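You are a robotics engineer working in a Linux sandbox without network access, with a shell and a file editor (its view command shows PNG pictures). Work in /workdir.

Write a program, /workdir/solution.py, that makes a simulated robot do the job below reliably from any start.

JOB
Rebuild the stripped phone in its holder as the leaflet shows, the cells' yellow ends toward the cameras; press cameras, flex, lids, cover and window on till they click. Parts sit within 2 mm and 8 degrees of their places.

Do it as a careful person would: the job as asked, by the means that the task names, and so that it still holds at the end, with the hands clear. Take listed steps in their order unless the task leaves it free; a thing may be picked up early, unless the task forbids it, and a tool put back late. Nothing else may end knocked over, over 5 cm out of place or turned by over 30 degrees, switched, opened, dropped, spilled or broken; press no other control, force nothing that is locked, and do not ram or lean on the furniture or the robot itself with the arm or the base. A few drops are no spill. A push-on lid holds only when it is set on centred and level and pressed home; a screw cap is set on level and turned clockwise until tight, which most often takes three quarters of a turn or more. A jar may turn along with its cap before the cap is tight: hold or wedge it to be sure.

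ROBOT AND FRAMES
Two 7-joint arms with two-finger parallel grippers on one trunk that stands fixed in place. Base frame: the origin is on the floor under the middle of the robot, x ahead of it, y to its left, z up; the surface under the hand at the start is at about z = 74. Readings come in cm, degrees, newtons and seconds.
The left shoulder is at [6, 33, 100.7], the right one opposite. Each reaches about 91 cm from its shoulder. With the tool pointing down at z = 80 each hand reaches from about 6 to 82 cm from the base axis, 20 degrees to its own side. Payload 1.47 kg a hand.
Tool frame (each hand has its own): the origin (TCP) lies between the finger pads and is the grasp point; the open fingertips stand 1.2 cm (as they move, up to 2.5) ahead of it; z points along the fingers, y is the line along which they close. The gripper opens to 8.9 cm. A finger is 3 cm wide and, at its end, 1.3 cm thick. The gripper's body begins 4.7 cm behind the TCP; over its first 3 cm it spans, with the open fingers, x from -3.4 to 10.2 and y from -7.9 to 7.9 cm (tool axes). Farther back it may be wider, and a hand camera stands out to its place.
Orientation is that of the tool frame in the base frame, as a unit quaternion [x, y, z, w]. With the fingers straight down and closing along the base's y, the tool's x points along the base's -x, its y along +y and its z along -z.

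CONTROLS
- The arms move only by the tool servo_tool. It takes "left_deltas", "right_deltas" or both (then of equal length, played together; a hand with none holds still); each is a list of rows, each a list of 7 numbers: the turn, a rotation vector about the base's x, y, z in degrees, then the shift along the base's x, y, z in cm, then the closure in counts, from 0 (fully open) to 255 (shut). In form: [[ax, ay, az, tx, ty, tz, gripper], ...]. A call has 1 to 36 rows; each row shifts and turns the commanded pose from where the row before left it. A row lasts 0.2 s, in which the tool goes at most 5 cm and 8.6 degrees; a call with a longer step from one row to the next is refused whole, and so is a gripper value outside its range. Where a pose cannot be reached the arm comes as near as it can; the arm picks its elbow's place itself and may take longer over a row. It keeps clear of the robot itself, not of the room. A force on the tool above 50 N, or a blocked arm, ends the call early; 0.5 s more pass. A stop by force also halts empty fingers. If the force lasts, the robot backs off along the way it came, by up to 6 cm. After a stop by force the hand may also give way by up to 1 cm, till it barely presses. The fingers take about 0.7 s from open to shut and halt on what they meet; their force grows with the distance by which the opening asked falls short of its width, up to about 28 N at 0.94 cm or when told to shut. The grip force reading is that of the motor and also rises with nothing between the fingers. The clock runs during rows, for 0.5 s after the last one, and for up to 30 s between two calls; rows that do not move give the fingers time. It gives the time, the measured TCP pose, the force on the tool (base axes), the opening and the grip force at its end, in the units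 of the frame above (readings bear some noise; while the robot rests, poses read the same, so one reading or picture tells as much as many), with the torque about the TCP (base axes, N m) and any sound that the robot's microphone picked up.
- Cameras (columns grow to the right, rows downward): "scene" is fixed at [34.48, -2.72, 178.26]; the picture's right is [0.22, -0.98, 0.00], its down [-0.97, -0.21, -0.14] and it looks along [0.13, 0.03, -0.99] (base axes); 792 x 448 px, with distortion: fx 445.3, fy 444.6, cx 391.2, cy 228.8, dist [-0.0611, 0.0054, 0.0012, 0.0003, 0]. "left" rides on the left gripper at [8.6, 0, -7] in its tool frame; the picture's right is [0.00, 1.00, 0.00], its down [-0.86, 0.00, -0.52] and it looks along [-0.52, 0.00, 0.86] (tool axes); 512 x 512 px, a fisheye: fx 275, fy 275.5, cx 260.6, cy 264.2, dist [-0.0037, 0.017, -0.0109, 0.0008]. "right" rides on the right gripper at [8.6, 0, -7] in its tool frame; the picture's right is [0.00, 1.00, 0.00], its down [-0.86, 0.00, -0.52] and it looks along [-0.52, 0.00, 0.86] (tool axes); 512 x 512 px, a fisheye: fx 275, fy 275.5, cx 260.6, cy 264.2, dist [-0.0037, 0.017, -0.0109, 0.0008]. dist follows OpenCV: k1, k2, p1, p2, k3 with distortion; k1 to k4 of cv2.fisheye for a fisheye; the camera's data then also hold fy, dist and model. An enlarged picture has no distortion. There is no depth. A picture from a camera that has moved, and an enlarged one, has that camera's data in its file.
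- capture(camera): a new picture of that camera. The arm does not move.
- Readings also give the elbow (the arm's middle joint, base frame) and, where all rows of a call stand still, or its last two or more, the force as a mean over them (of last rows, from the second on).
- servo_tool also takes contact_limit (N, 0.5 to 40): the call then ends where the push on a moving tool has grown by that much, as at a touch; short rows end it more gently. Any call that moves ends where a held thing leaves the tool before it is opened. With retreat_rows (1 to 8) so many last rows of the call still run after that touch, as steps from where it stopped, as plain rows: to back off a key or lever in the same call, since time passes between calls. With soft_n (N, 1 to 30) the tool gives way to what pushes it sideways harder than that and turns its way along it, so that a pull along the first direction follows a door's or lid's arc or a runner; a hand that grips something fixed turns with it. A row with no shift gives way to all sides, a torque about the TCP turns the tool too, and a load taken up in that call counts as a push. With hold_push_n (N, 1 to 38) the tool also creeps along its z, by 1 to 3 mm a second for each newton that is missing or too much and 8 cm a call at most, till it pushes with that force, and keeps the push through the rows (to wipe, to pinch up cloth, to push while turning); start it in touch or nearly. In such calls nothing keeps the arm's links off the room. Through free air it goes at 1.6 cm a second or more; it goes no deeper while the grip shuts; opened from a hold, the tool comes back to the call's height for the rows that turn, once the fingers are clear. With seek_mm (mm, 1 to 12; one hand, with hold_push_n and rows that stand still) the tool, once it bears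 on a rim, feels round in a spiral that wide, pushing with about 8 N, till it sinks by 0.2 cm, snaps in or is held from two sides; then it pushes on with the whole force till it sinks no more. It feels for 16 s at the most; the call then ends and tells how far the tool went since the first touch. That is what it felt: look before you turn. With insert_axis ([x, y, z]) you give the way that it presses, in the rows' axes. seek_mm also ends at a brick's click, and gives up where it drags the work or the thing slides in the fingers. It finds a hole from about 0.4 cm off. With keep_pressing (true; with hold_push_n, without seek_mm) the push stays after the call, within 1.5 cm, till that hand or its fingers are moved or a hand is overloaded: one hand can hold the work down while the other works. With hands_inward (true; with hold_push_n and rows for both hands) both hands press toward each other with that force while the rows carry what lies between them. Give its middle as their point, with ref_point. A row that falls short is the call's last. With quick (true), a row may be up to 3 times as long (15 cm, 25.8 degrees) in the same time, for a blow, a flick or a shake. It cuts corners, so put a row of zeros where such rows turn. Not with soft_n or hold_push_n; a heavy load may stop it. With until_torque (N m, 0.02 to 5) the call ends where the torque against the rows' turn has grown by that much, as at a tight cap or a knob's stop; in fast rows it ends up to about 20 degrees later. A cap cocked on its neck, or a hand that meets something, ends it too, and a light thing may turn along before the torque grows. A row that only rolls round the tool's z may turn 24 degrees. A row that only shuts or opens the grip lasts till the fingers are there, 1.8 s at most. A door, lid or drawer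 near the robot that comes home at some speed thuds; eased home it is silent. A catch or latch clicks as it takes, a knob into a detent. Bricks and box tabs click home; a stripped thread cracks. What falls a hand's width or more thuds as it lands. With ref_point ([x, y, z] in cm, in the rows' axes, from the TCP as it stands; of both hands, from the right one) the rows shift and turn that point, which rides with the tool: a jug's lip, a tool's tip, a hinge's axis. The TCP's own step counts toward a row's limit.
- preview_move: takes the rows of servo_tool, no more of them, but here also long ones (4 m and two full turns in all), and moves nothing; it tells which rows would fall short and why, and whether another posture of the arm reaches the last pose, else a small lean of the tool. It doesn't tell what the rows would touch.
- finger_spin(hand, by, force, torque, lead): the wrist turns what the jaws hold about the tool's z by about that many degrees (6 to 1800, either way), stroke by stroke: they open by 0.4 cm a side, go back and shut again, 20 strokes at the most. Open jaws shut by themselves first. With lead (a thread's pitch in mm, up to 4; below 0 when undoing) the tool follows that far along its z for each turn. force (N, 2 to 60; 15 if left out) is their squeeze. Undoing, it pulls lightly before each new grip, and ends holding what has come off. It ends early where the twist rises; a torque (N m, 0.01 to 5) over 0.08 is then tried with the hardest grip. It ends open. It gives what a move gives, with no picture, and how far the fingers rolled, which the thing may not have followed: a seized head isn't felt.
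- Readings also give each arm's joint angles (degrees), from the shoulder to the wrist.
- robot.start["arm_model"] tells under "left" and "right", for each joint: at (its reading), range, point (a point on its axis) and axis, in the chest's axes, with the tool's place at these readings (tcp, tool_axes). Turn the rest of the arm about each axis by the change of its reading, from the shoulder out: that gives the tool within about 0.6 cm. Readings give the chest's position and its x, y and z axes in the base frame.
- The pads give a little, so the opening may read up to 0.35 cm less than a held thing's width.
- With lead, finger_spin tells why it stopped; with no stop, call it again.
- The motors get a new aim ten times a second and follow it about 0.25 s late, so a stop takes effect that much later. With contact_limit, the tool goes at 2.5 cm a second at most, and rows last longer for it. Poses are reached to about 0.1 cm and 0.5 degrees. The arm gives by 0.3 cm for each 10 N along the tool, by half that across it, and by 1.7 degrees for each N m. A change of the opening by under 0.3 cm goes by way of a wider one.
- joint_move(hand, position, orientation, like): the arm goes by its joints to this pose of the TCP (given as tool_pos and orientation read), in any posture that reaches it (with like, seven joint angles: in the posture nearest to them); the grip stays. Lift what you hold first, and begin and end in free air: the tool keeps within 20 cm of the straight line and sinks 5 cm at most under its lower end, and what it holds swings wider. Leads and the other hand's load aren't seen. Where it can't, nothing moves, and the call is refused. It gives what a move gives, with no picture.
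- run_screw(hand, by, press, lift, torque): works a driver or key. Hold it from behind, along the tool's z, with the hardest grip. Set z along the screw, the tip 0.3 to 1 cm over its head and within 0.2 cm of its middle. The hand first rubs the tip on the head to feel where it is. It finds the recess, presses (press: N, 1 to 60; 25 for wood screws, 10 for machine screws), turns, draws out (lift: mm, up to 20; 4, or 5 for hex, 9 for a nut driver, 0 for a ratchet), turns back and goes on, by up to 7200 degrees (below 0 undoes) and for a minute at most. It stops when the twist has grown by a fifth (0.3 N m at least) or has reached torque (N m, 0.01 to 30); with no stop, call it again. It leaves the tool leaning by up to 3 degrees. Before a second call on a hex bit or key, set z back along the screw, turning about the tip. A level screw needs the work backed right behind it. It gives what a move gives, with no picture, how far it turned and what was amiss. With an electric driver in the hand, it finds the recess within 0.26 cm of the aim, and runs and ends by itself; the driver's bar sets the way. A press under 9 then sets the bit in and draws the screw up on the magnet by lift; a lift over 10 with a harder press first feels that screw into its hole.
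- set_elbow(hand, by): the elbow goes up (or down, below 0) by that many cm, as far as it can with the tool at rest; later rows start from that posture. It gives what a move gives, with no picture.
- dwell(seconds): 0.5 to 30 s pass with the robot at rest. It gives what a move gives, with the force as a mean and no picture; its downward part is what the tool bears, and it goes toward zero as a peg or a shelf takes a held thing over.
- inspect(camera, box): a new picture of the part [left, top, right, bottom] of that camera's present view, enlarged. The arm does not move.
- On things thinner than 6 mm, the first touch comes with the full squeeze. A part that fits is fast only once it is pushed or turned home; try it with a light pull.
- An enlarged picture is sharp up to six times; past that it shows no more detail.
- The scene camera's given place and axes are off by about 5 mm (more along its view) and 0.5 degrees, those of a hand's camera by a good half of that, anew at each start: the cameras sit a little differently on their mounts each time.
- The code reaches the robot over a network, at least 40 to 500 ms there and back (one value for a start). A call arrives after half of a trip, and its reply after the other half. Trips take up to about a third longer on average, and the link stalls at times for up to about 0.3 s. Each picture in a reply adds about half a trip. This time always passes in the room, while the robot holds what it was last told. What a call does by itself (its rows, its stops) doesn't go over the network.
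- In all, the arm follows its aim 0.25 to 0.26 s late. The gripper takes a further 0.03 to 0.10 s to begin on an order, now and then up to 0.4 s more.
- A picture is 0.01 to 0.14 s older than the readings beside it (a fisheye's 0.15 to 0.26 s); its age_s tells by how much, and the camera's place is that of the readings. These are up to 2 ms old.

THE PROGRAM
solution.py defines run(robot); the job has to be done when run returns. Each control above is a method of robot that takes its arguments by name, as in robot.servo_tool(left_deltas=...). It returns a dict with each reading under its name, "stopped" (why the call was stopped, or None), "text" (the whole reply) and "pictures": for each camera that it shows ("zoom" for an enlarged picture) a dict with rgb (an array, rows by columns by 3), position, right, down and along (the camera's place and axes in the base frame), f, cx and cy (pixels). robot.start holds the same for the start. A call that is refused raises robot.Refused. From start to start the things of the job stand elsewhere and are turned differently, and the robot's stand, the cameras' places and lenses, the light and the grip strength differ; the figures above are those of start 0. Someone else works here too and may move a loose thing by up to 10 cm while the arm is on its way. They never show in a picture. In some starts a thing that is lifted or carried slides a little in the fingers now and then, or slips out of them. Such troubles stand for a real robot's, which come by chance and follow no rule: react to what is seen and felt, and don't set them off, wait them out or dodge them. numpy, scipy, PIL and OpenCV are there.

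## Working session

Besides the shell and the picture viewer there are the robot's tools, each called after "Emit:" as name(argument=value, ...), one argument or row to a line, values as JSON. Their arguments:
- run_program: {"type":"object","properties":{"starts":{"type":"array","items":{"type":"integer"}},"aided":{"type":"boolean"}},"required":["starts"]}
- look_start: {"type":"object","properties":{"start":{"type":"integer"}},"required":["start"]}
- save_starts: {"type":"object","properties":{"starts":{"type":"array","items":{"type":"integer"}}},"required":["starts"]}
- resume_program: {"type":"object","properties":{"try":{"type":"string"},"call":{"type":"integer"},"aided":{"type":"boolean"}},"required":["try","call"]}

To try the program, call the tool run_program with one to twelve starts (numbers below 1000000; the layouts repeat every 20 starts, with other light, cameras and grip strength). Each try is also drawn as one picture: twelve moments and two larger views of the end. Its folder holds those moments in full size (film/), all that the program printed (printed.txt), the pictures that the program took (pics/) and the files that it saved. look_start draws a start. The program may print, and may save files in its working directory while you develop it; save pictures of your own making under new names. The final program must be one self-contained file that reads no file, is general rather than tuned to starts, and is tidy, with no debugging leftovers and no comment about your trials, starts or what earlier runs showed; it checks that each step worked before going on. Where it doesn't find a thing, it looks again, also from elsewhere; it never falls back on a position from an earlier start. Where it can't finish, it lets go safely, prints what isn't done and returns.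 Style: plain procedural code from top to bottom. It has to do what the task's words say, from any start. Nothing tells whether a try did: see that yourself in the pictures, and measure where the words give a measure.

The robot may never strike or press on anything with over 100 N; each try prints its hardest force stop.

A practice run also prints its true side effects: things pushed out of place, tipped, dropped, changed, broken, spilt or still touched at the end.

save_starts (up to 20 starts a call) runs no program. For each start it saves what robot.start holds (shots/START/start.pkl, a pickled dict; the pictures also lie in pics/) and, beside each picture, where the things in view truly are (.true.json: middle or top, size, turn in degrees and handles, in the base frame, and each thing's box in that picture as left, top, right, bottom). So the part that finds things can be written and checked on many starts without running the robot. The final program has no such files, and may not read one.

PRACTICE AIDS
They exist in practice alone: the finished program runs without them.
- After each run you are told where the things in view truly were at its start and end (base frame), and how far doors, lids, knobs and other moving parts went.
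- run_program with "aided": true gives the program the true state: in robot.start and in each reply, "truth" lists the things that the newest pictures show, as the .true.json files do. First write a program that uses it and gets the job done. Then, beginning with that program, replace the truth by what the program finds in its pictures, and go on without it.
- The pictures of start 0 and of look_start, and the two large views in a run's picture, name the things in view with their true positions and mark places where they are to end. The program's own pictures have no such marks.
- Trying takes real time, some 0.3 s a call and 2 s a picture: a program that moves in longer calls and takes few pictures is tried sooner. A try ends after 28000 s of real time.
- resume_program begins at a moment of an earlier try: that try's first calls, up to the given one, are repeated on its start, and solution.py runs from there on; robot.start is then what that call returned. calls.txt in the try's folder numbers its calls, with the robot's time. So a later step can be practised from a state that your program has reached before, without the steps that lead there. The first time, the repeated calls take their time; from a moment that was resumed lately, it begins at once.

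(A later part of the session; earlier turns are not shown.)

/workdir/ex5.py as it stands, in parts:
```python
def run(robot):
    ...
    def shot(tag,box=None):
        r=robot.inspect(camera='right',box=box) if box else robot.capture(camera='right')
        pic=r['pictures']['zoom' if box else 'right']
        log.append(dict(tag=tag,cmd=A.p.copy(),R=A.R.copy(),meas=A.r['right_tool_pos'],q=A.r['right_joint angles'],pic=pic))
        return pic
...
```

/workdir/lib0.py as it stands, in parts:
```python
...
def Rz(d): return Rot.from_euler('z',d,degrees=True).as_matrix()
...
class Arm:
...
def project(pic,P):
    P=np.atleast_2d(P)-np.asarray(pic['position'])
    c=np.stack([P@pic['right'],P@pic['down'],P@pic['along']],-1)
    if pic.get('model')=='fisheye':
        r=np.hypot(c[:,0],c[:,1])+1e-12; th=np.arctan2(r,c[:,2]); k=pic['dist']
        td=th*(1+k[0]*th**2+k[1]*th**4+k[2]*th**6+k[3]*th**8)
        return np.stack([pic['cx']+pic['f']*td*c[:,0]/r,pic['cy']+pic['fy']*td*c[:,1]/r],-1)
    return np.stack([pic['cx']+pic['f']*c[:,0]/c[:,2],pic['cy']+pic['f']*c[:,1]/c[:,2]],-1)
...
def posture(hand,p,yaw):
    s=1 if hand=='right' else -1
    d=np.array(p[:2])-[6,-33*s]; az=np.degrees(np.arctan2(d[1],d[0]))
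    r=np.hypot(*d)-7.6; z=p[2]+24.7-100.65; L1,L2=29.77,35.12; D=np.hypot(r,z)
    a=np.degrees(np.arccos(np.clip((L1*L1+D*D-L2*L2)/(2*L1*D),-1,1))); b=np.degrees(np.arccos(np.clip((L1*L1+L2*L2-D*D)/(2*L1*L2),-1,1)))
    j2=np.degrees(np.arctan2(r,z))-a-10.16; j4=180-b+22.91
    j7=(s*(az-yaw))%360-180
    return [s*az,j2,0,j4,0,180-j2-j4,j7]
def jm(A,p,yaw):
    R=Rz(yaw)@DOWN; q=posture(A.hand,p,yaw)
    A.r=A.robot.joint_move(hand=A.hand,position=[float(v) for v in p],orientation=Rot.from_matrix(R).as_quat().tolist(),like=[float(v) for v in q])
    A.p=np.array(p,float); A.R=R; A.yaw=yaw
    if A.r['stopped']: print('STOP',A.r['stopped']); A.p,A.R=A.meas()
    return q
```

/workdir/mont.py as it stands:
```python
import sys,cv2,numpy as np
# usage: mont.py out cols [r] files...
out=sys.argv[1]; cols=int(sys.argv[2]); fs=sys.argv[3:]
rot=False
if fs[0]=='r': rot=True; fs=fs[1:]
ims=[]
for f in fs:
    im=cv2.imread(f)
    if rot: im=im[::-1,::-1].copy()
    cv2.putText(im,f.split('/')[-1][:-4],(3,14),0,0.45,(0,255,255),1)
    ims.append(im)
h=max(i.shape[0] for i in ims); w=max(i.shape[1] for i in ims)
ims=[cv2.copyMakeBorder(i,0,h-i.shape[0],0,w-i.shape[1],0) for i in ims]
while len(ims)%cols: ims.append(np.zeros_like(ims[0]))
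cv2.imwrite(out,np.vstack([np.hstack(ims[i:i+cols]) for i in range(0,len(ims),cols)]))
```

View /workdir/tmp/m.png

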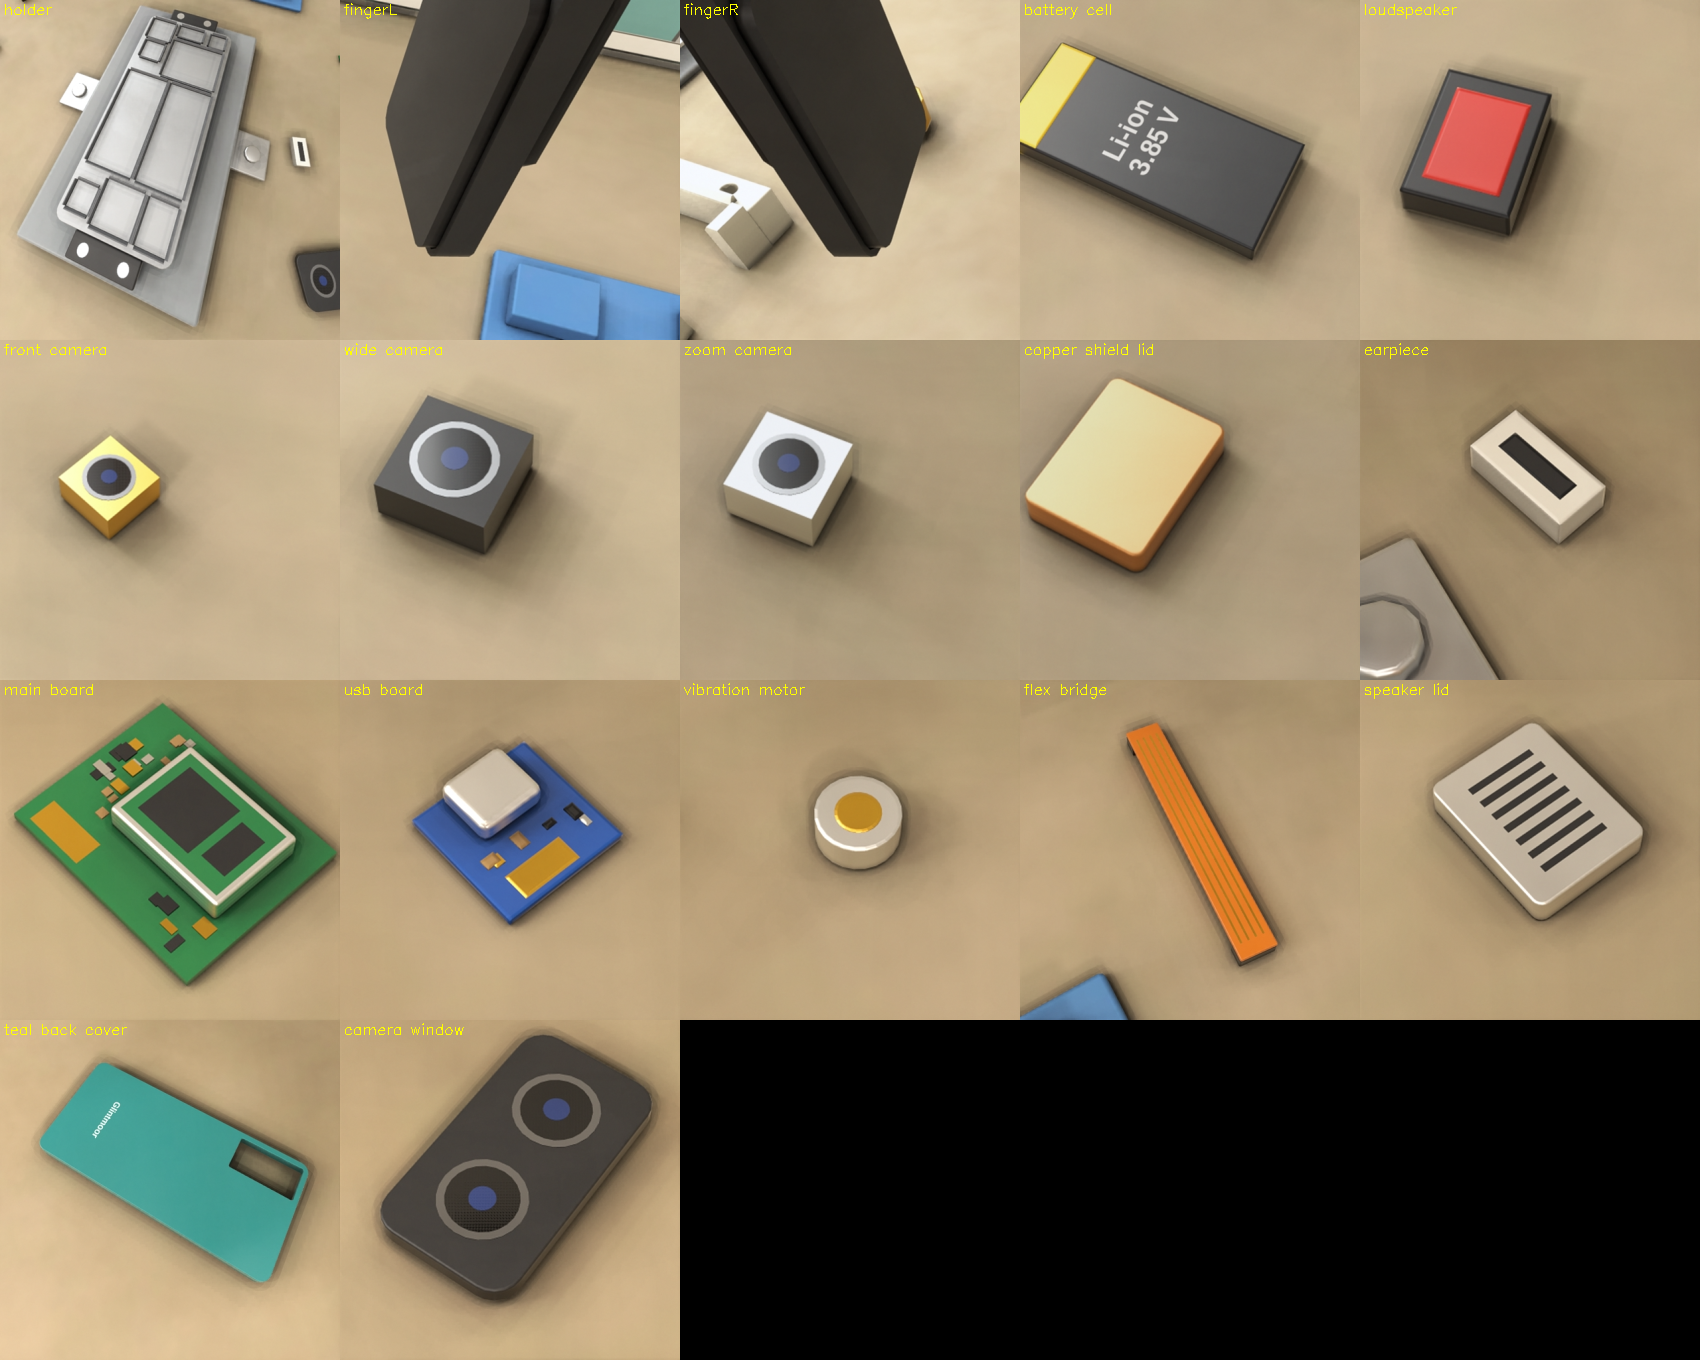

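```bash
cd /workdir; cat > tmp/v.py <<'E'
import pickle,cv2,numpy as np
L=pickle.load(open('runs/009_start0/log.pkl','rb'))
print([(i,e['tag'],round(e['pic']['f'])) for i,e in enumerate(L)])
E
python tmp/v.py; ls tmp; for i in 003 004 005 007 008; do echo $i; ls runs/${i}_start0/pics | grep zoom.png | tr '\n' ' '; done
```

```text
[(0, 'fish', 275), (1, 'wide', 374), (2, 'fish', 275), (3, 'obl', 961), (4, 'nadir', 887), (5, 'fish', 275), (6, 'obl', 962), (7, 'nadir', 887), (8, 'fish', 275), (9, 'wide', 374), (10, 'fish', 275), (11, 'obl', 960), (12, 'fish', 275), (13, 'obl', 960), (14, 'fish', 275), (15, 'wide', 374), (16, 'fish', 275), (17, 'obl', 961), (18, 'nadir', 887), (19, 'fish', 275), (20, 'obl', 963), (21, 'nadir', 887), (22, 'fish', 275), (23, 'wide', 374), (24, 'fish', 275), (25, 'obl', 961), (26, 'fish', 275), (27, 'obl', 962), (28, 'fish', 275), (29, 'side', 1368)]
ba.npy
m.png
m2.png
m3.png
parts4.pkl
scenes0.png
scenes12.png
scenes18.png
scenes6.png
v.py
003
003_zoom.png 006_zoom.png 007_zoom.png 004
003_zoom.png 004_zoom.png 005_zoom.png 006_zoom.png 010_zoom.png 011_zoom.png 012_zoom.png 013_zoom.png 016_zoom.png 017_zoom.png 018_zoom.png 019_zoom.png 023_zoom.png 024_zoom.png 025_zoom.png 026_zoom.png 005
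002_zoom.png 003_zoom.png 004_zoom.png 005_zoom.png 006_zoom.png 007_zoom.png 010_zoom.png 011_zoom.png 012_zoom.png 013_zoom.png 014_zoom.png 015_zoom.png 021_zoom.png 025_zoom.png 028_zoom.png 007
077_zoom.png 080_zoom.png 008
002_zoom.png 003_zoom.png 006_zoom.png 008_zoom.png 010_zoom.png 012_zoom.png 015_zoom.png 017_zoom.png 019_zoom.png 021_zoom.png 023_zoom.png 026_zoom.png 028_zoom.png 030_zoom.png 032_zoom.png 034_zoom.png 037_zoom.png 039_zoom.png 041_zoom.png 043_zoom.png 045_zoom.png 048_zoom.png 050_zoom.png 053_zoom.png 056_zoom.png 059_zoom.png 061_zoom.png 065_zoom.png 067_zoom.png 071_zoom.png 073_zoom.png 076_zoom.png 079_zoom.png 
```

```bash
cd /workdir; cat > tmp/v.py <<'E'
import pickle,cv2,numpy as np
L=pickle.load(open('runs/009_start0/log.pkl','rb'))
ims=[L[i]['pic']['rgb'][::-1,::-1,::-1] for i in (3,6,11,17,20,29)]
cv2.imwrite('tmp/m.png',np.vstack([np.hstack(ims[:3]),np.hstack(ims[3:])]))
E
python tmp/v.py; python mont.py tmp/m2.png 4 runs/005_start0/pics/00[2-7]_zoom.png runs/005_start0/pics/01[0-5]_zoom.png; python -c "
import cv2;im=cv2.imread('tmp/m2.png');print(im.shape);cv2.imwrite('tmp/m2.png',cv2.resize(im,None,fx=.75,fy=.75,interpolation=cv2.INTER_AREA))"
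```

```text
(1536, 2048, 3)
```

View /workdir/tmp/m.png

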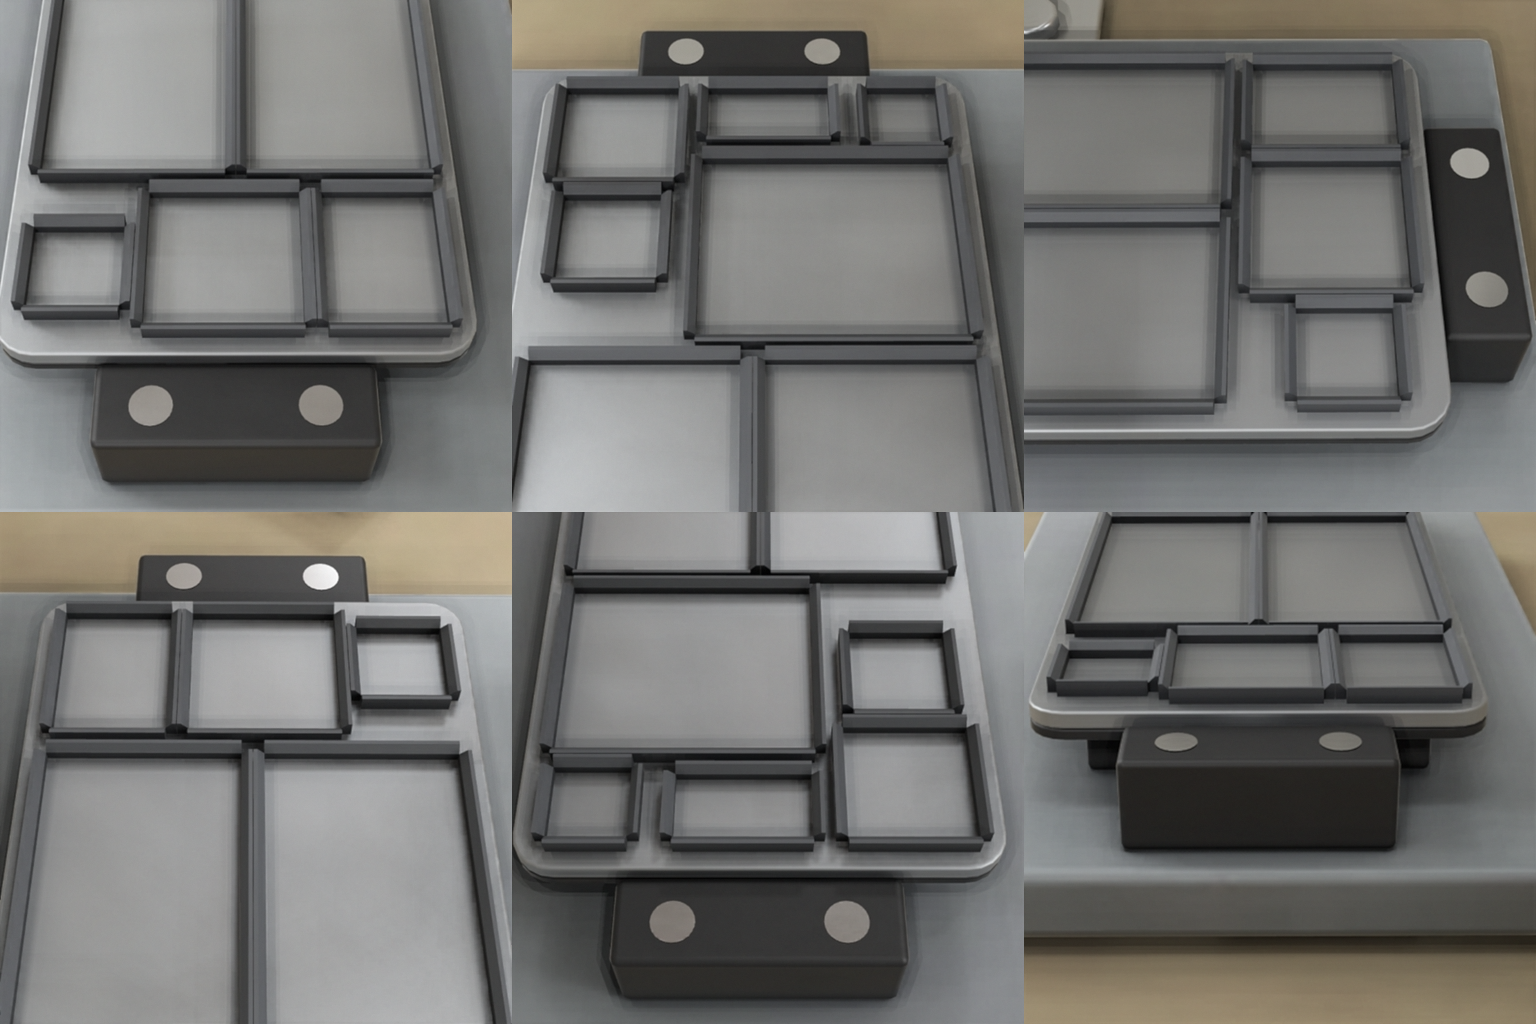

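View /workdir/tmp/m2.png

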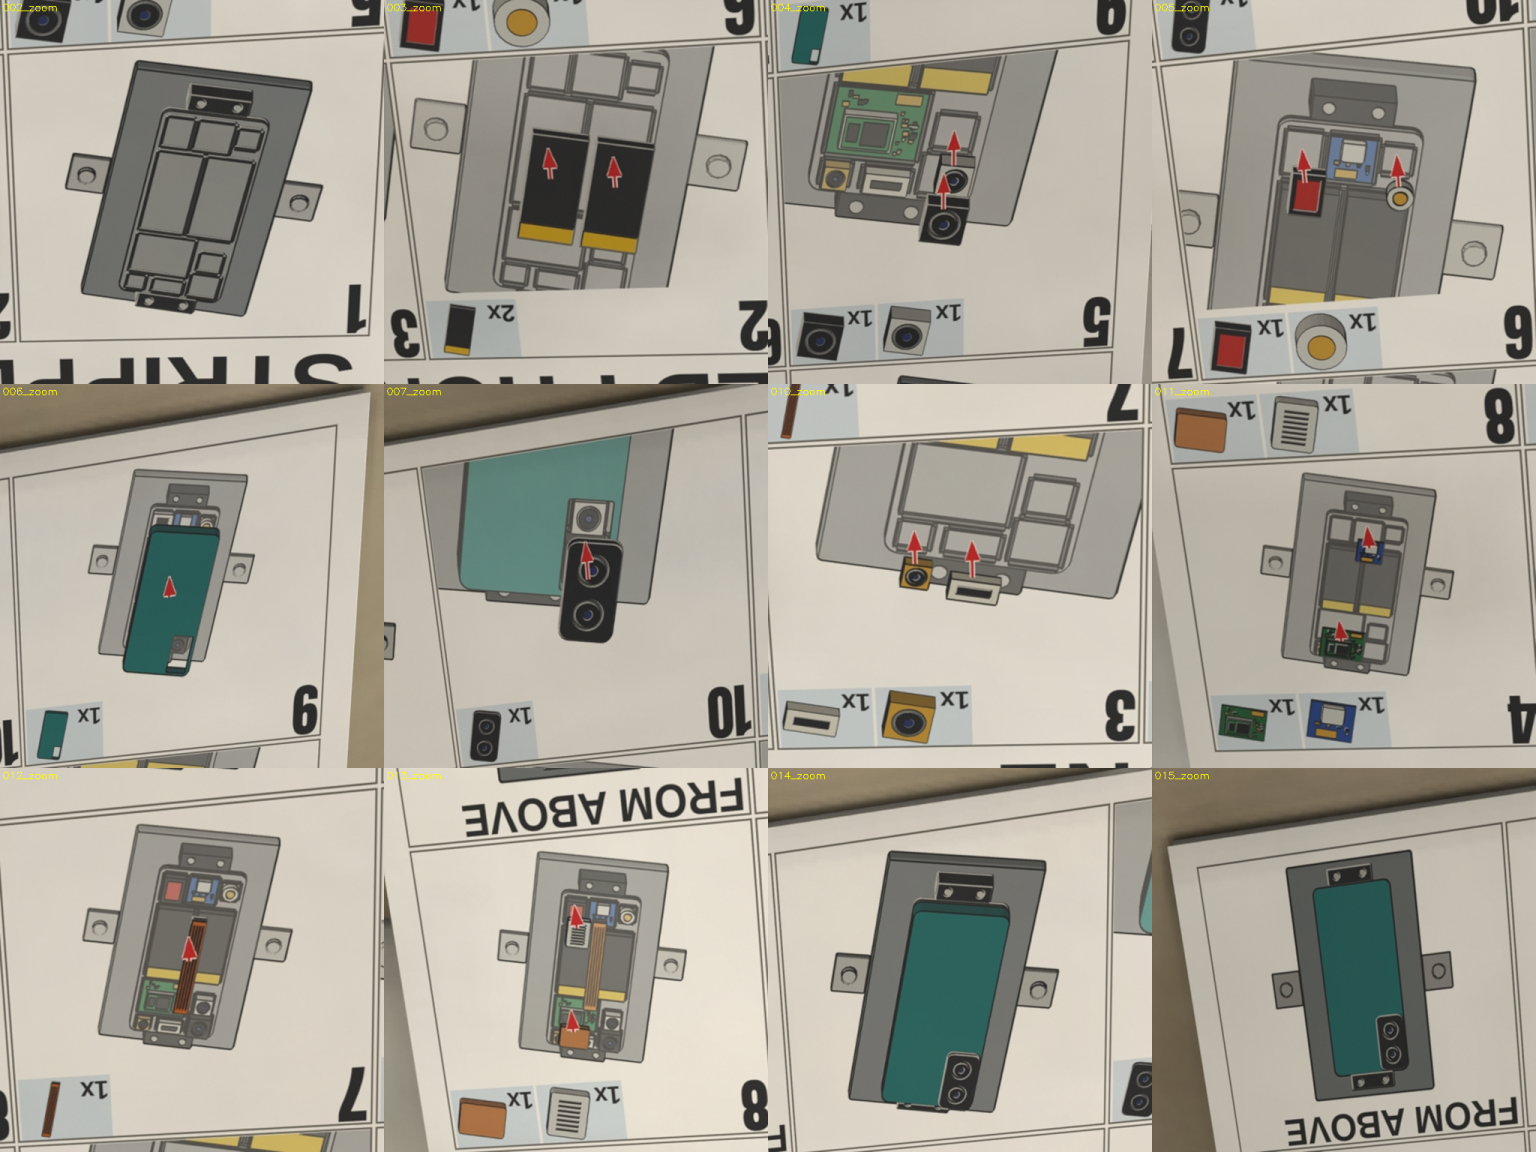

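```bash
cd /workdir; cat > ex7.py <<'E'
def run(robot):
    np.set_printoptions(precision=2,suppress=True,linewidth=200)
    r=robot.start
    log=[]; seen={}
    def note(r):
        for t in r.get('truth',[]):
            k=(t['name'],)
            if t['name']=='battery cell':
                ks=[k for k in seen if k[0]=='battery cell']
                near=[k for k in ks if np.hypot(*(np.array(seen[k]['centre'])-t['centre'])[:2])<1]
                k=near[0] if near else (t['name'],len(ks))
            seen[k]=t
    note(r)
    arms=dict(right=Arm(robot,'right',r),left=Arm(robot,'left',r))
    def shot(hand,tag,box):
        A=arms[hand]
        r=robot.inspect(camera=hand,box=[int(np.clip(b,0,512)) for b in box]); note(r)
        log.append(dict(tag=tag,hand=hand,cmd=A.p.copy(),R=A.R.copy(),r={k:v for k,v in A.r.items() if k not in('pictures','truth')},pic=r['pictures']['zoom'],truth=r.get('truth')))
    def go(A,p,yaw):
        try: q=jm(A,p,yaw)
        except robot.Refused as e: print('REFUSED',A.hand,p,yaw,str(e)[:100]); return False
        if 'leant' in A.r['text']: print('LEANT',A.hand,p,yaw)
        return True
    def rho(hand,p): return np.hypot(p[0]-6,p[1]-(33 if hand=='left' else -33))
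    def ok(hand,p,yaw): return 25<rho(hand,p)<70 and abs(posture(hand,p,yaw)[6])<160
    def park(hand):
        A=arms[hand]
        if A.p[2]<95: go(A,np.r_[A.p[:2],95],A.yaw)
        go(A,*(([38,40,105],180) if hand=='left' else ([32,-38,108],-90)))
    if ('parts rest',) not in seen:
        go(arms['right'],[45,-10,106],180); shot('right','x',[60,0,460,400])
    H=np.array(seen[('parts rest',)]['centre'])-[15,0,0]
    park('left')
    spots=[(H[0]+dx,H[1]+dy) for j,dy in enumerate((-35,-19,-3,13,29)) for dx in ((-12,3,18) if j%2 else (18,3,-12))]
    for hand in ('right','left'):
        A=arms[hand]
        shot(hand,'fingers',[110,200,410,400])
        for s in spots:
            if (rho('right',s)<rho('left',s))!=(hand=='right'): continue
            c=[]
            for yaw in (0,90,180,270):
                p=np.r_[s,94]+Rz(yaw)@[8.6,0,0]
                if ok(hand,p,yaw): c.append((np.hypot(*(p-H+[3,0,0])[:2])+(30 if p[0]>H[0]+12 and yaw!=180 else 0),yaw,p))
            if not c: print('no view',s); continue
            _,yaw,p=min(c,key=lambda x:x[0])
            if go(A,p,yaw): shot(hand,'survey',[150,4,370,224])
        for yaw in (45,135,225,315):
            p=np.r_[H[:2],84]+Rz(yaw)@[5,0,0]
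            if ok(hand,p,yaw) and go(A,p,yaw): shot(hand,'holder',[130,40,390,300])
        if hand=='right': park(hand)
    for hand in ('left','right'):
        A=arms[hand]
        for k in list(seen):
            t=seen[k]
            if t['name'] in('end guide','parts rest','thumb nut'): continue
            c=np.array(t['centre'])
            if (rho('right',c)<rho('left',c))!=(hand=='right'): continue
            big=max(t['size'])
            p=np.r_[c[:2],max(c[2]+6.2,80.5)+(0 if big<8 else 4)]
            cs=[(np.hypot(*(p+Rz(y)@[-8.6,0,0]-H)[:2]),y) for y in t['yaw']+np.arange(4)*90 if ok(hand,p,y)]
            if not cs: print('no reach',k,c); continue
            yaw=min(cs)[1]; f=Rz(yaw)@[1,0,0]
            if not go(A,p,yaw): continue
            cp=A.p-f*8.6+[0,0,7]; al=f*.5175-np.array([0,0,.8557])
            pic=dict(position=cp,along=al,right=Rz(yaw)@[0,1,0],down=f*.8557+[0,0,.5175],f=275,cx=260.6,cy=264.2)
            u=project(pic,c)[0]; half=max(45,(big*.6+1)/np.linalg.norm(c-cp)*275)
            shot(hand,t['name'],[u[0]-half,u[1]-half,u[0]+half,u[1]+half])
        park(hand)
    print(len(seen),len(log))
    pickle.dump(dict(log=log,H=H,start=robot.start,seen=seen),open('log.pkl','wb'))
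E
cat lib0.py ex7.py > solution.py
```

```text
(no output)
```

Emit:
run_program(
  starts=[20,22],
  aided=true,
)

```text
start 20: the program crashed; ended at 5 s after 2 calls; force stops 0; side effects: none; picture: runs/012_start20/film.png
truly, at the start (base frame, cm): battery cell middle [50.4, -20.3, 74.3], turned 76.0 degrees; battery cell middle [48.6, 17.2, 74.3], turned -134.0 degrees; main board middle [66.1, 20.4, 74.3], turned 138.0 degrees; usb board middle [54.8, 19.4, 74.3], turned 140.0 degrees; loudspeaker middle [40.8, 0.5, 74.3], turned 135.0 degrees; vibration motor middle [43.1, -14.0, 74.3], turned 133.0 degrees; wide camera middle [57.1, -13.8, 74.4], turned -172.0 degrees; zoom camera middle [43.9, 24.8, 74.4], turned 138.0 degrees; flex bridge middle [63.3, -12.5, 74.3], turned 46.0 degrees; copper shield lid middle [41.0, 1.7, 74.6], turned -139.0 degrees; speaker lid middle [49.4, 9.0, 74.2], turned 138.0 degrees; teal back cover middle [64.4, -28.9, 74.5], turned 87.0 degrees; camera window middle [72.6, -19.9, 74.2], turned 155.0 degrees; end guide middle [41.8, 42.5, 75.1], turned -87.0 degrees; end guide middle [48.0, 42.5, 75.1], turned -94.0 degrees; end guide middle [54.2, 42.5, 75.1], turned -88.0 degrees
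truly, at the end (base frame, cm): battery cell middle [50.4, -20.3, 74.3], turned 76.0 degrees; battery cell middle [48.6, 17.2, 74.3], turned -134.0 degrees; earpiece middle [73.3, -13.8, 74.3], turned -9.0 degrees; main board middle [66.1, 20.4, 74.3], turned 138.0 degrees; usb board middle [54.8, 19.4, 74.3], turned 140.0 degrees; loudspeaker middle [40.8, 0.5, 74.3], turned 135.0 degrees; vibration motor middle [43.1, -14.0, 74.3], turned 133.0 degrees; front camera middle [65.0, -20.2, 74.3], turned 32.0 degrees; wide camera middle [57.1, -13.8, 74.4], turned -172.0 degrees; zoom camera middle [43.9, 24.8, 74.4], turned 138.0 degrees; flex bridge middle [63.3, -12.5, 74.3], turned 46.0 degrees; copper shield lid middle [41.0, 1.7, 74.6], turned -139.0 degrees; speaker lid middle [49.4, 9.0, 74.2], turned 138.0 degrees; teal back cover middle [64.4, -28.9, 74.5], turned 87.0 degrees; camera window middle [72.6, -19.9, 74.2], turned 155.0 degrees; end guide middle [41.8, 42.5, 75.1], turned -87.0 degrees
Traceback (most recent call last):
  File "solution.py", line 96, in run
    H=np.array(seen[('parts rest',)]['centre'])-[15,0,0]
               ~~~~^^^^^^^^^^^^^^^^^
KeyError: ('parts rest',)

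start 22: the program ran to its end; ended at 115 s after 81 calls; force stops 0; side effects: none; picture: runs/012_start22/film.png
truly, at the start (base frame, cm): battery cell middle [32.6, -5.9, 74.3], turned 158.0 degrees; battery cell middle [54.2, 9.7, 74.3], turned 156.0 degrees; earpiece middle [42.7, -19.9, 74.3], turned -108.0 degrees; main board middle [36.5, 8.0, 74.3], turned 42.0 degrees; usb board middle [49.3, -19.2, 74.3], turned -86.0 degrees; loudspeaker middle [39.1, -19.8, 74.3], turned 69.0 degrees; vibration motor middle [54.7, -5.8, 74.3], turned 47.0 degrees; front camera middle [58.3, -23.1, 74.3], turned -33.0 degrees; wide camera middle [36.9, 3.2, 74.4], turned 42.0 degrees; zoom camera middle [61.4, 12.6, 74.4], turned 102.0 degrees; flex bridge middle [33.8, -34.6, 74.3], turned -29.0 degrees; speaker lid middle [58.9, -16.9, 75.3], turned 64.0 degrees; teal back cover middle [47.1, -33.2, 74.8], turned 80.0 degrees; camera window middle [45.8, -35.0, 74.2], turned -162.0 degrees; parts rest middle [60.5, -10.8, 74.5], turned -96.0 degrees; end guide middle [44.2, 32.5, 75.1], turned -88.0 degrees
truly, at the end (base frame, cm): battery cell middle [32.6, -5.9, 74.3], turned 158.0 degrees; battery cell middle [54.2, 9.7, 74.3], turned 156.0 degrees; earpiece middle [42.7, -19.9, 74.3], turned -108.0 degrees; main board middle [36.5, 8.0, 74.3], turned 42.0 degrees; usb board middle [49.3, -19.2, 74.3], turned -86.0 degrees; loudspeaker middle [39.1, -19.8, 74.3], turned 69.0 degrees; vibration motor middle [54.7, -5.8, 74.3], turned 47.0 degrees; front camera middle [58.3, -23.1, 74.3], turned -33.0 degrees; wide camera middle [36.9, 3.2, 74.4], turned 42.0 degrees; zoom camera middle [61.4, 12.6, 74.4], turned 102.0 degrees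; flex bridge middle [33.8, -34.6, 74.3], turned -29.0 degrees; copper shield lid middle [52.6, -35.3, 74.2], turned 82.0 degrees; speaker lid middle [58.9, -16.9, 75.3], turned 64.0 degrees; teal back cover middle [47.1, -33.2, 74.8], turned 80.0 degrees; camera window middle [45.8, -35.0, 74.2], turned -162.0 degrees; end guide middle [38.0, 32.5, 75.1], turned -94.0 degrees
no reach ('phone leaflet',) [78.7 -3.4 87.3]
19 38
```

```bash
cd /workdir; ls runs
```

```text
002_start6
003_start0
004_start0
005_start0
006_start0
007_start0
008_start0
009_start0
010_start4
011_start4
012_start20
012_start22
```

```bash
cd /workdir; cat > show.py <<'E'
import pickle,cv2,numpy as np,sys
D=pickle.load(open(sys.argv[1]+'/log.pkl','rb')); L=D['log']
sel=sys.argv[2]; size=int(sys.argv[3]) if len(sys.argv)>3 else 320
ims=[]
for i,e in enumerate(L):
    if (sel=='parts' and e['tag'] not in('survey','holder','fingers','x')) or e['tag'] in sel.split(','):
        im=e['pic']['rgb'][::-1,::-1,::-1]; h,w=im.shape[:2]
        im=cv2.copyMakeBorder(im,0,max(h,w)-h,0,max(h,w)-w,0)
        im=cv2.resize(im,(size,size),interpolation=cv2.INTER_AREA); cv2.putText(im,'%d %s %s'%(i,e['hand'][0],e['tag']),(3,14),0,.5,(0,255,255),1); ims.append(im)
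n=min(len(ims),1700//size)
while len(ims)%n: ims.append(ims[0]*0)
cv2.imwrite('tmp/m.png',np.vstack([np.hstack(ims[i:i+n]) for i in range(0,len(ims),n)]))
E
python show.py runs/012_start22 survey,fingers 340; python -c "
import pickle
D=pickle.load(open('runs/012_start22/log.pkl','rb'))
for k,v in D['seen'].items(): print(k,v['centre'],v['size'],v['yaw'],v['tilt'])
print([(e['pic']['rgb'].shape,round(e['pic']['f'])) for e in D['log'][:3]])"
```

```text
('battery cell', 0) [32.6, -5.9, 74.3] [2.4, 5.4, 0.6] 158.0 0
('battery cell', 1) [54.2, 9.7, 74.3] [2.4, 5.4, 0.6] 156.0 0
('earpiece',) [42.7, -19.9, 74.3] [1.6, 0.8, 0.5] -108.0 0
('main board',) [36.5, 8.0, 74.3] [3.2, 2.6, 0.6] 42.0 0
('usb board',) [49.3, -19.2, 74.3] [1.9, 1.9, 0.6] -86.0 0
('loudspeaker',) [39.1, -19.8, 74.3] [1.4, 1.9, 0.5] 69.0 0
('vibration motor',) [54.7, -5.8, 74.3] [1.1, 1.1, 0.5] 47.0 0
('front camera',) [58.3, -23.1, 74.3] [0.9, 0.9, 0.5] -33.0 0
('wide camera',) [36.9, 3.2, 74.4] [1.5, 1.5, 0.7] 42.0 0
('zoom camera',) [61.4, 12.6, 74.4] [1.2, 1.2, 0.7] 102.0 0
('flex bridge',) [33.8, -34.6, 74.3] [1.0, 7.4, 0.6] -29.0 0
('speaker lid',) [58.9, -16.9, 75.3] [1.7, 2.2, 0.4] 64.0 1
('teal back cover',) [47.1, -33.2, 74.8] [5.9, 12.8, 1.0] 80.0 4
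('camera window',) [45.8, -35.0, 74.2] [2.1, 3.8, 0.4] -162.0 0
('parts rest',) [60.5, -10.8, 74.5] [16.0, 5.0, 1.1] -96.0 0
('end guide',) [38.0, 32.5, 75.1] [7.4, 2.8, 2.2] -94.0 0
('copper shield lid',) [52.6, -35.3, 74.2] [2.2, 1.7, 0.5] 82.0 0
('phone leaflet',) [78.7, -3.4, 87.3] [42.0, 19.3, 26.5] -91.0 0
('thumb nut',) [58.0, 34.3, 74.8] [3.0, 3.0, 1.6] 90.0 0
[((512, 512, 3), 382), ((512, 512, 3), 376), ((512, 512, 3), 376)]
```

View /workdir/tmp/m.png

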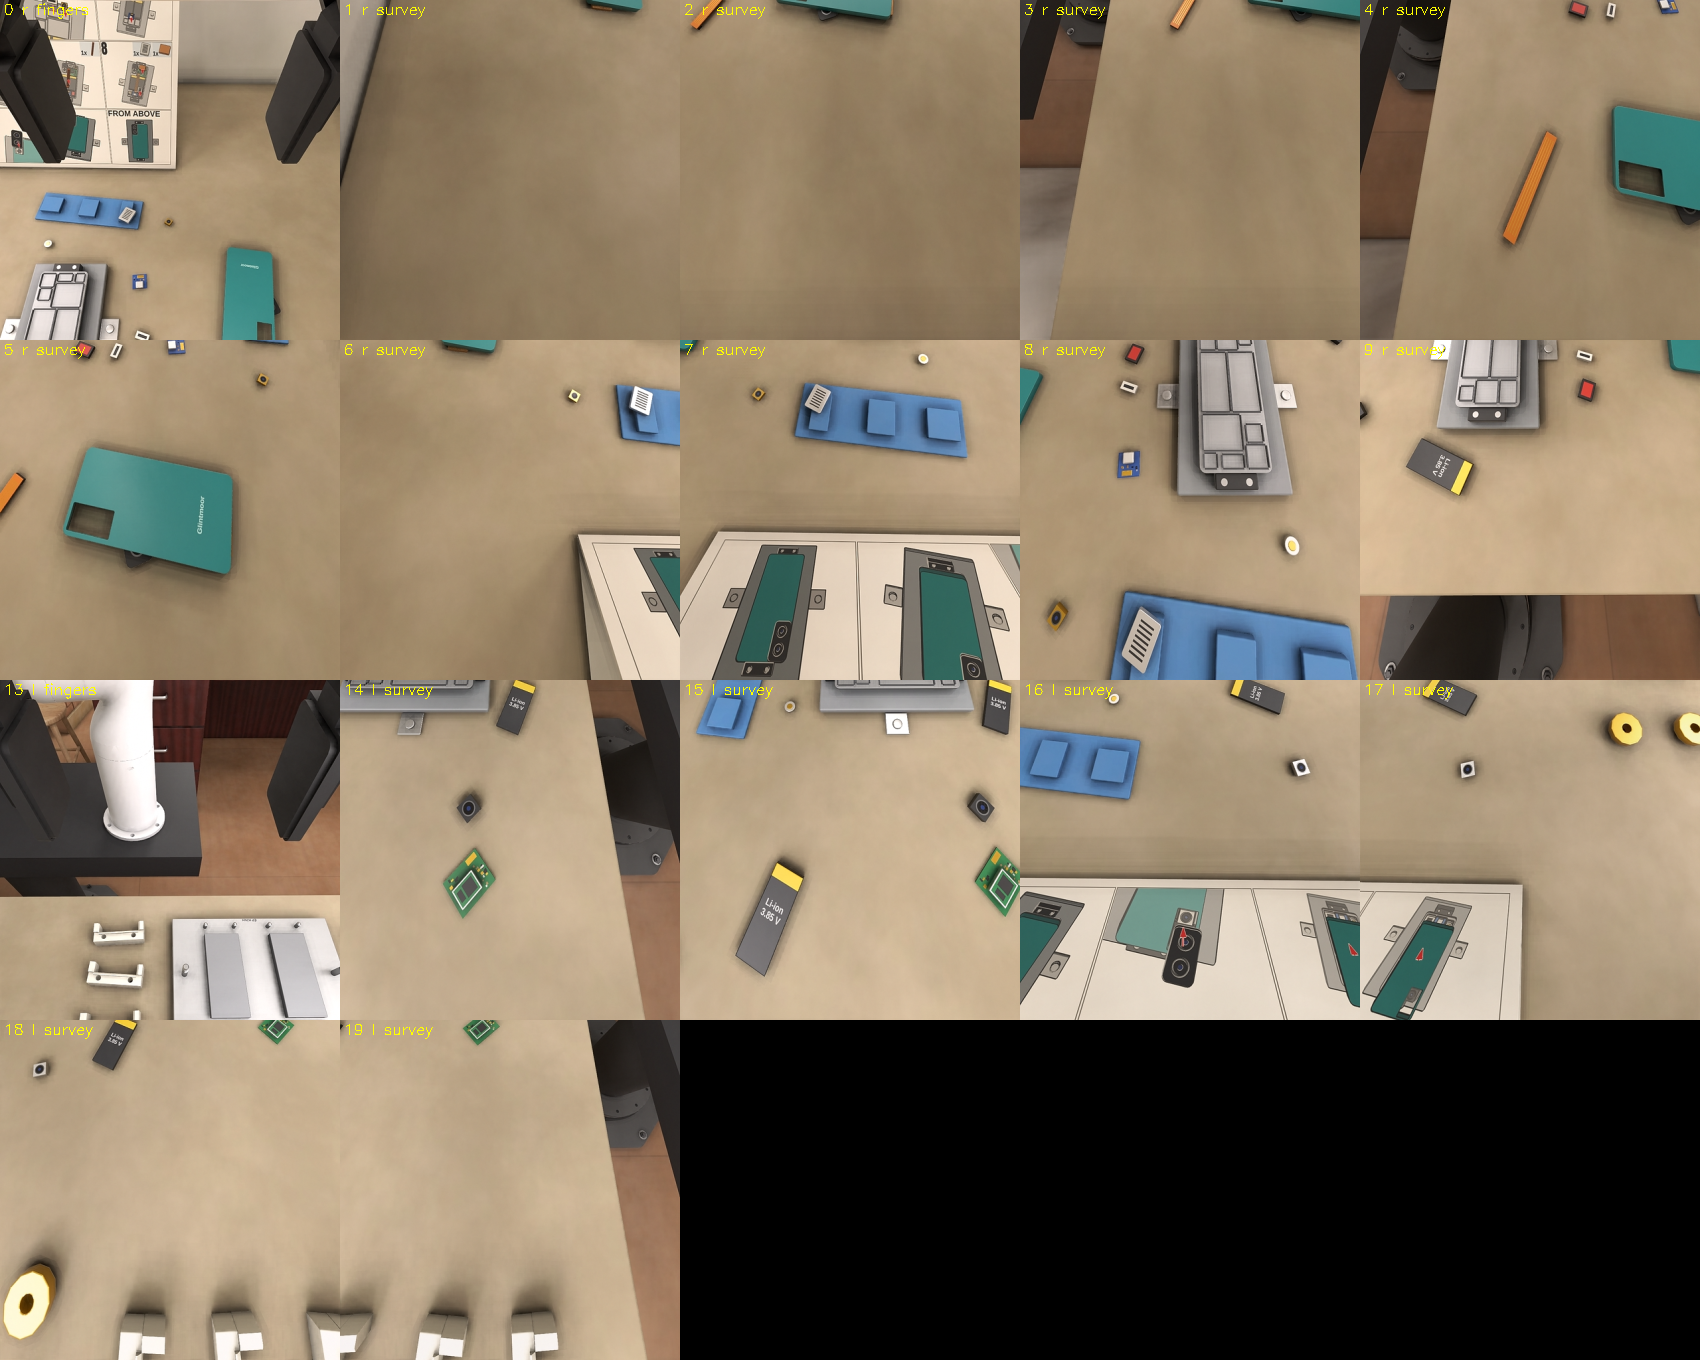

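```bash
cd /workdir; cat > tmp/v.py <<'E'
import pickle,cv2,numpy as np,json,glob
import sys; sys.path.insert(0,'.')
from lib0 import *
ims=[]
for s in range(20):
    st=pickle.load(open(f'shots/{s}/start.pkl','rb'))
    T={}
    for f in glob.glob(f'shots/{s}/pics/*.true.json'):
        for t in json.load(open(f))['things']: T[t['name']]=t
    print(s,[(n,T[n]['centre'],T[n]['yaw']) for n in ('parts rest','phone leaflet') if n in T], st['right_tool_pos'],st['left_tool_pos'])
    X,Y=np.meshgrid(np.arange(70,25,-.2),np.arange(15,-30,-.2),indexing='ij')
    u=project(st['pictures']['right'],np.stack([X.ravel(),Y.ravel(),0*X.ravel()+76],1)).astype('f4').reshape(*X.shape,2)
    im=cv2.remap(st['pictures']['right']['rgb'][...,::-1].copy(),u[...,0],u[...,1],cv2.INTER_LINEAR)
    for k in range(0,225,25): im[k,::4]=255; im[::4,k]=255
    cv2.putText(im,str(s),(3,14),0,.5,(0,255,255),1); ims.append(im)
cv2.imwrite('tmp/m.png',np.vstack([np.hstack(ims[i:i+5]) for i in range(0,20,5)]))
E
python tmp/v.py
```

```text
0 [] [38.1, -9.06, 107.84] [54.96, 31.32, 101.41]
1 [] [39.73, -23.69, 105.48] [43.08, 16.89, 102.15]
2 [] [41.82, -19.76, 105.86] [43.08, 16.74, 100.53]
3 [] [35.81, -15.67, 109.24] [43.62, 15.48, 104.21]
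4 [('parts rest', [53.5, -5.0, 74.5], -90.0)] [41.63, -20.32, 102.16] [45.46, 9.42, 98.68]
5 [('parts rest', [53.5, 0.0, 74.5], -90.0)] [38.99, 3.73, 104.91] [37.14, 42.19, 109.38]
6 [] [42.25, -18.83, 105.64] [40.98, 21.64, 102.3]
7 [] [40.65, -22.06, 108.5] [44.33, 13.03, 99.37]
8 [('parts rest', [53.5, -5.0, 74.5], -90.0)] [42.3, -18.68, 103.44] [42.98, 17.26, 107.02]
9 [] [42.75, -17.83, 104.49] [43.45, 16.02, 103.72]
10 [] [42.46, -18.15, 103.83] [43.91, 14.73, 98.88]
11 [] [42.22, -18.86, 108.39] [45.8, 20.51, 108.11]
12 [('parts rest', [58.5, -5.0, 74.5], -90.0)] [39.5, -24.07, 107.03] [44.92, 11.25, 99.14]
13 [] [43.71, -15.28, 99.28] [46.94, 25.54, 99.59]
14 [('parts rest', [53.5, 0.0, 74.5], -90.0)] [46.36, 0.6, 106.2] [44.34, 46.07, 109.43]
15 [] [39.75, -23.86, 109.49] [44.85, 11.61, 103.38]
16 [] [44.56, -12.64, 104.68] [43.33, 29.55, 99.19]
17 [('parts rest', [63.5, -5.0, 74.5], -90.0)] [44.85, -28.95, 99.51] [47.49, 12.4, 100.17]
18 [] [44.2, -22.44, 101.8] [43.71, 14.86, 99.41]
19 [] [43.28, -16.38, 104.08] [43.25, 23.5, 99.73]
```

View /workdir/tmp/m.png

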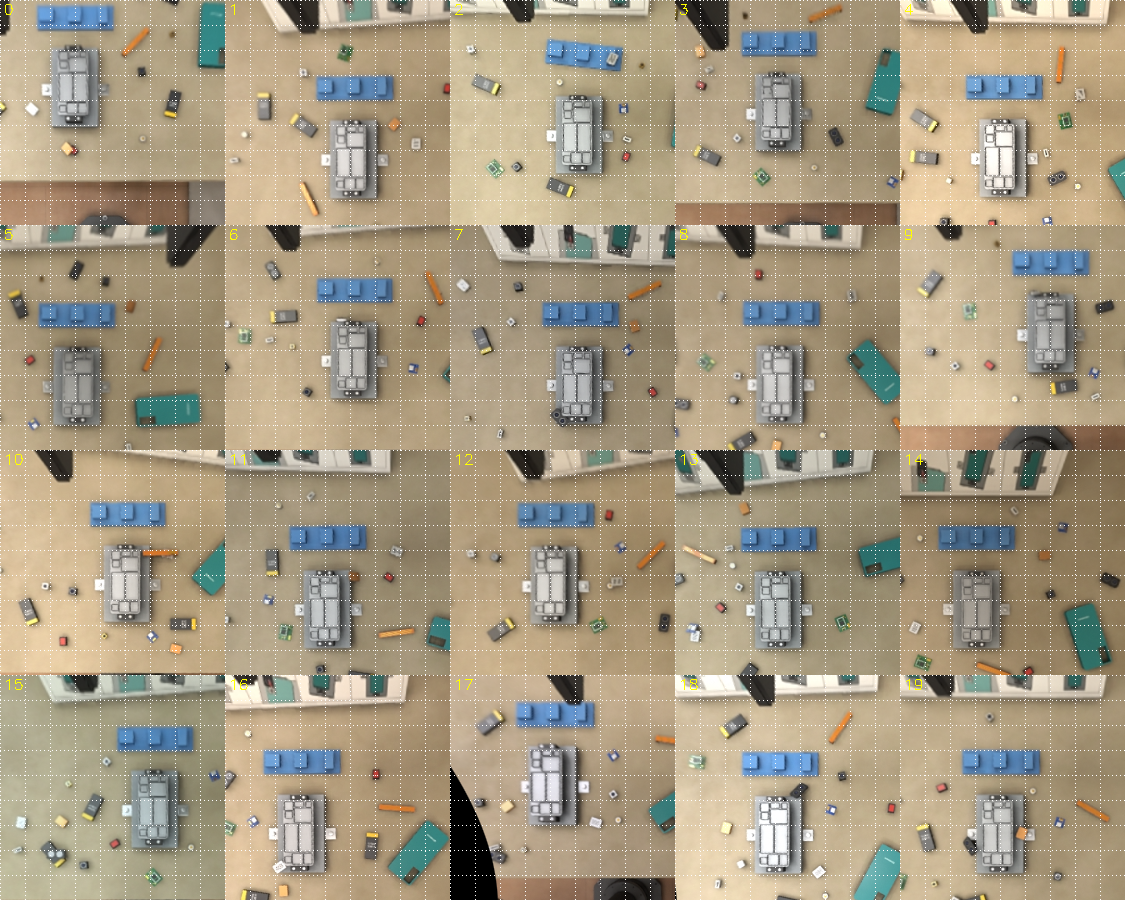

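```bash
cd /workdir; cat > tmp/v.py <<'E'
import json,glob
H=[(53.5,0),(38.5,-10),(43.5,-10),(48.5,-5),(38.5,-5),(38.5,0),(43.5,-10),(38.5,-10),(38.5,-5),(48.5,-15),(43.5,-10),(38.5,-5),(43.5,-5),(38.5,-5),(38.5,0),(43.5,-15),(38.5,0),(48.5,-5),(38.5,-5),(38.5,-5)]
L=[]
for s in range(20):
    T={}
    for f in glob.glob(f'shots/{s}/pics/*.true.json'):
        for t in json.load(open(f))['things']: T[t['name']]=t['centre'][:2]
    L.append((H[s],{k:T[k] for k in ('main board','usb board','flex bridge','teal back cover','loudspeaker') if k in T}))
open('layouts.py','w').write('LAYOUTS='+repr(L)+'''
def layout_holder(truth):
    T={t['name']:t['centre'][:2] for t in truth}
    return np.array(min(LAYOUTS,key=lambda l:np.median([np.hypot(*(np.array(T[k])-l[1][k])) for k in l[1] if k in T]))[0]+(74.,))
''')
s=open('ex7.py').read()
a=s.index("    if ('parts rest',) not in seen:"); b=s.index("    spots=")
s=s[:a]+"""    H=layout_holder(r['truth']); print(H)
    park('left')
    go(arms['right'],[44,-7,106],180); shot('right','x',[130,40,390,300])
"""+s[b:]
s=s.replace("'thumb nut'): continue","'thumb nut','phone leaflet') or not any(w in t['name'] for w in ('cell','earp','board','speaker','motor','camera','flex','lid','cover')): continue")
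s=s.replace("(-35,-19,-3,13,29)","(-34,-18,-2,14,28)").replace("((-12,3,18) if j%2 else (18,3,-12))","((-12,2,16) if j%2 else (16,2,-12))")
s=s.replace("        shot(hand,'fingers',[110,200,410,400])\n","").replace("        for yaw in (45,135,225,315):","        shot(hand,'fingers',[112,140,412,440])\n        for yaw in (45,135,225,315):")
open('ex7.py','w').write(s)
E
python tmp/v.py; cat lib0.py layouts.py ex7.py > solution.py
```

```text
(no output)
```

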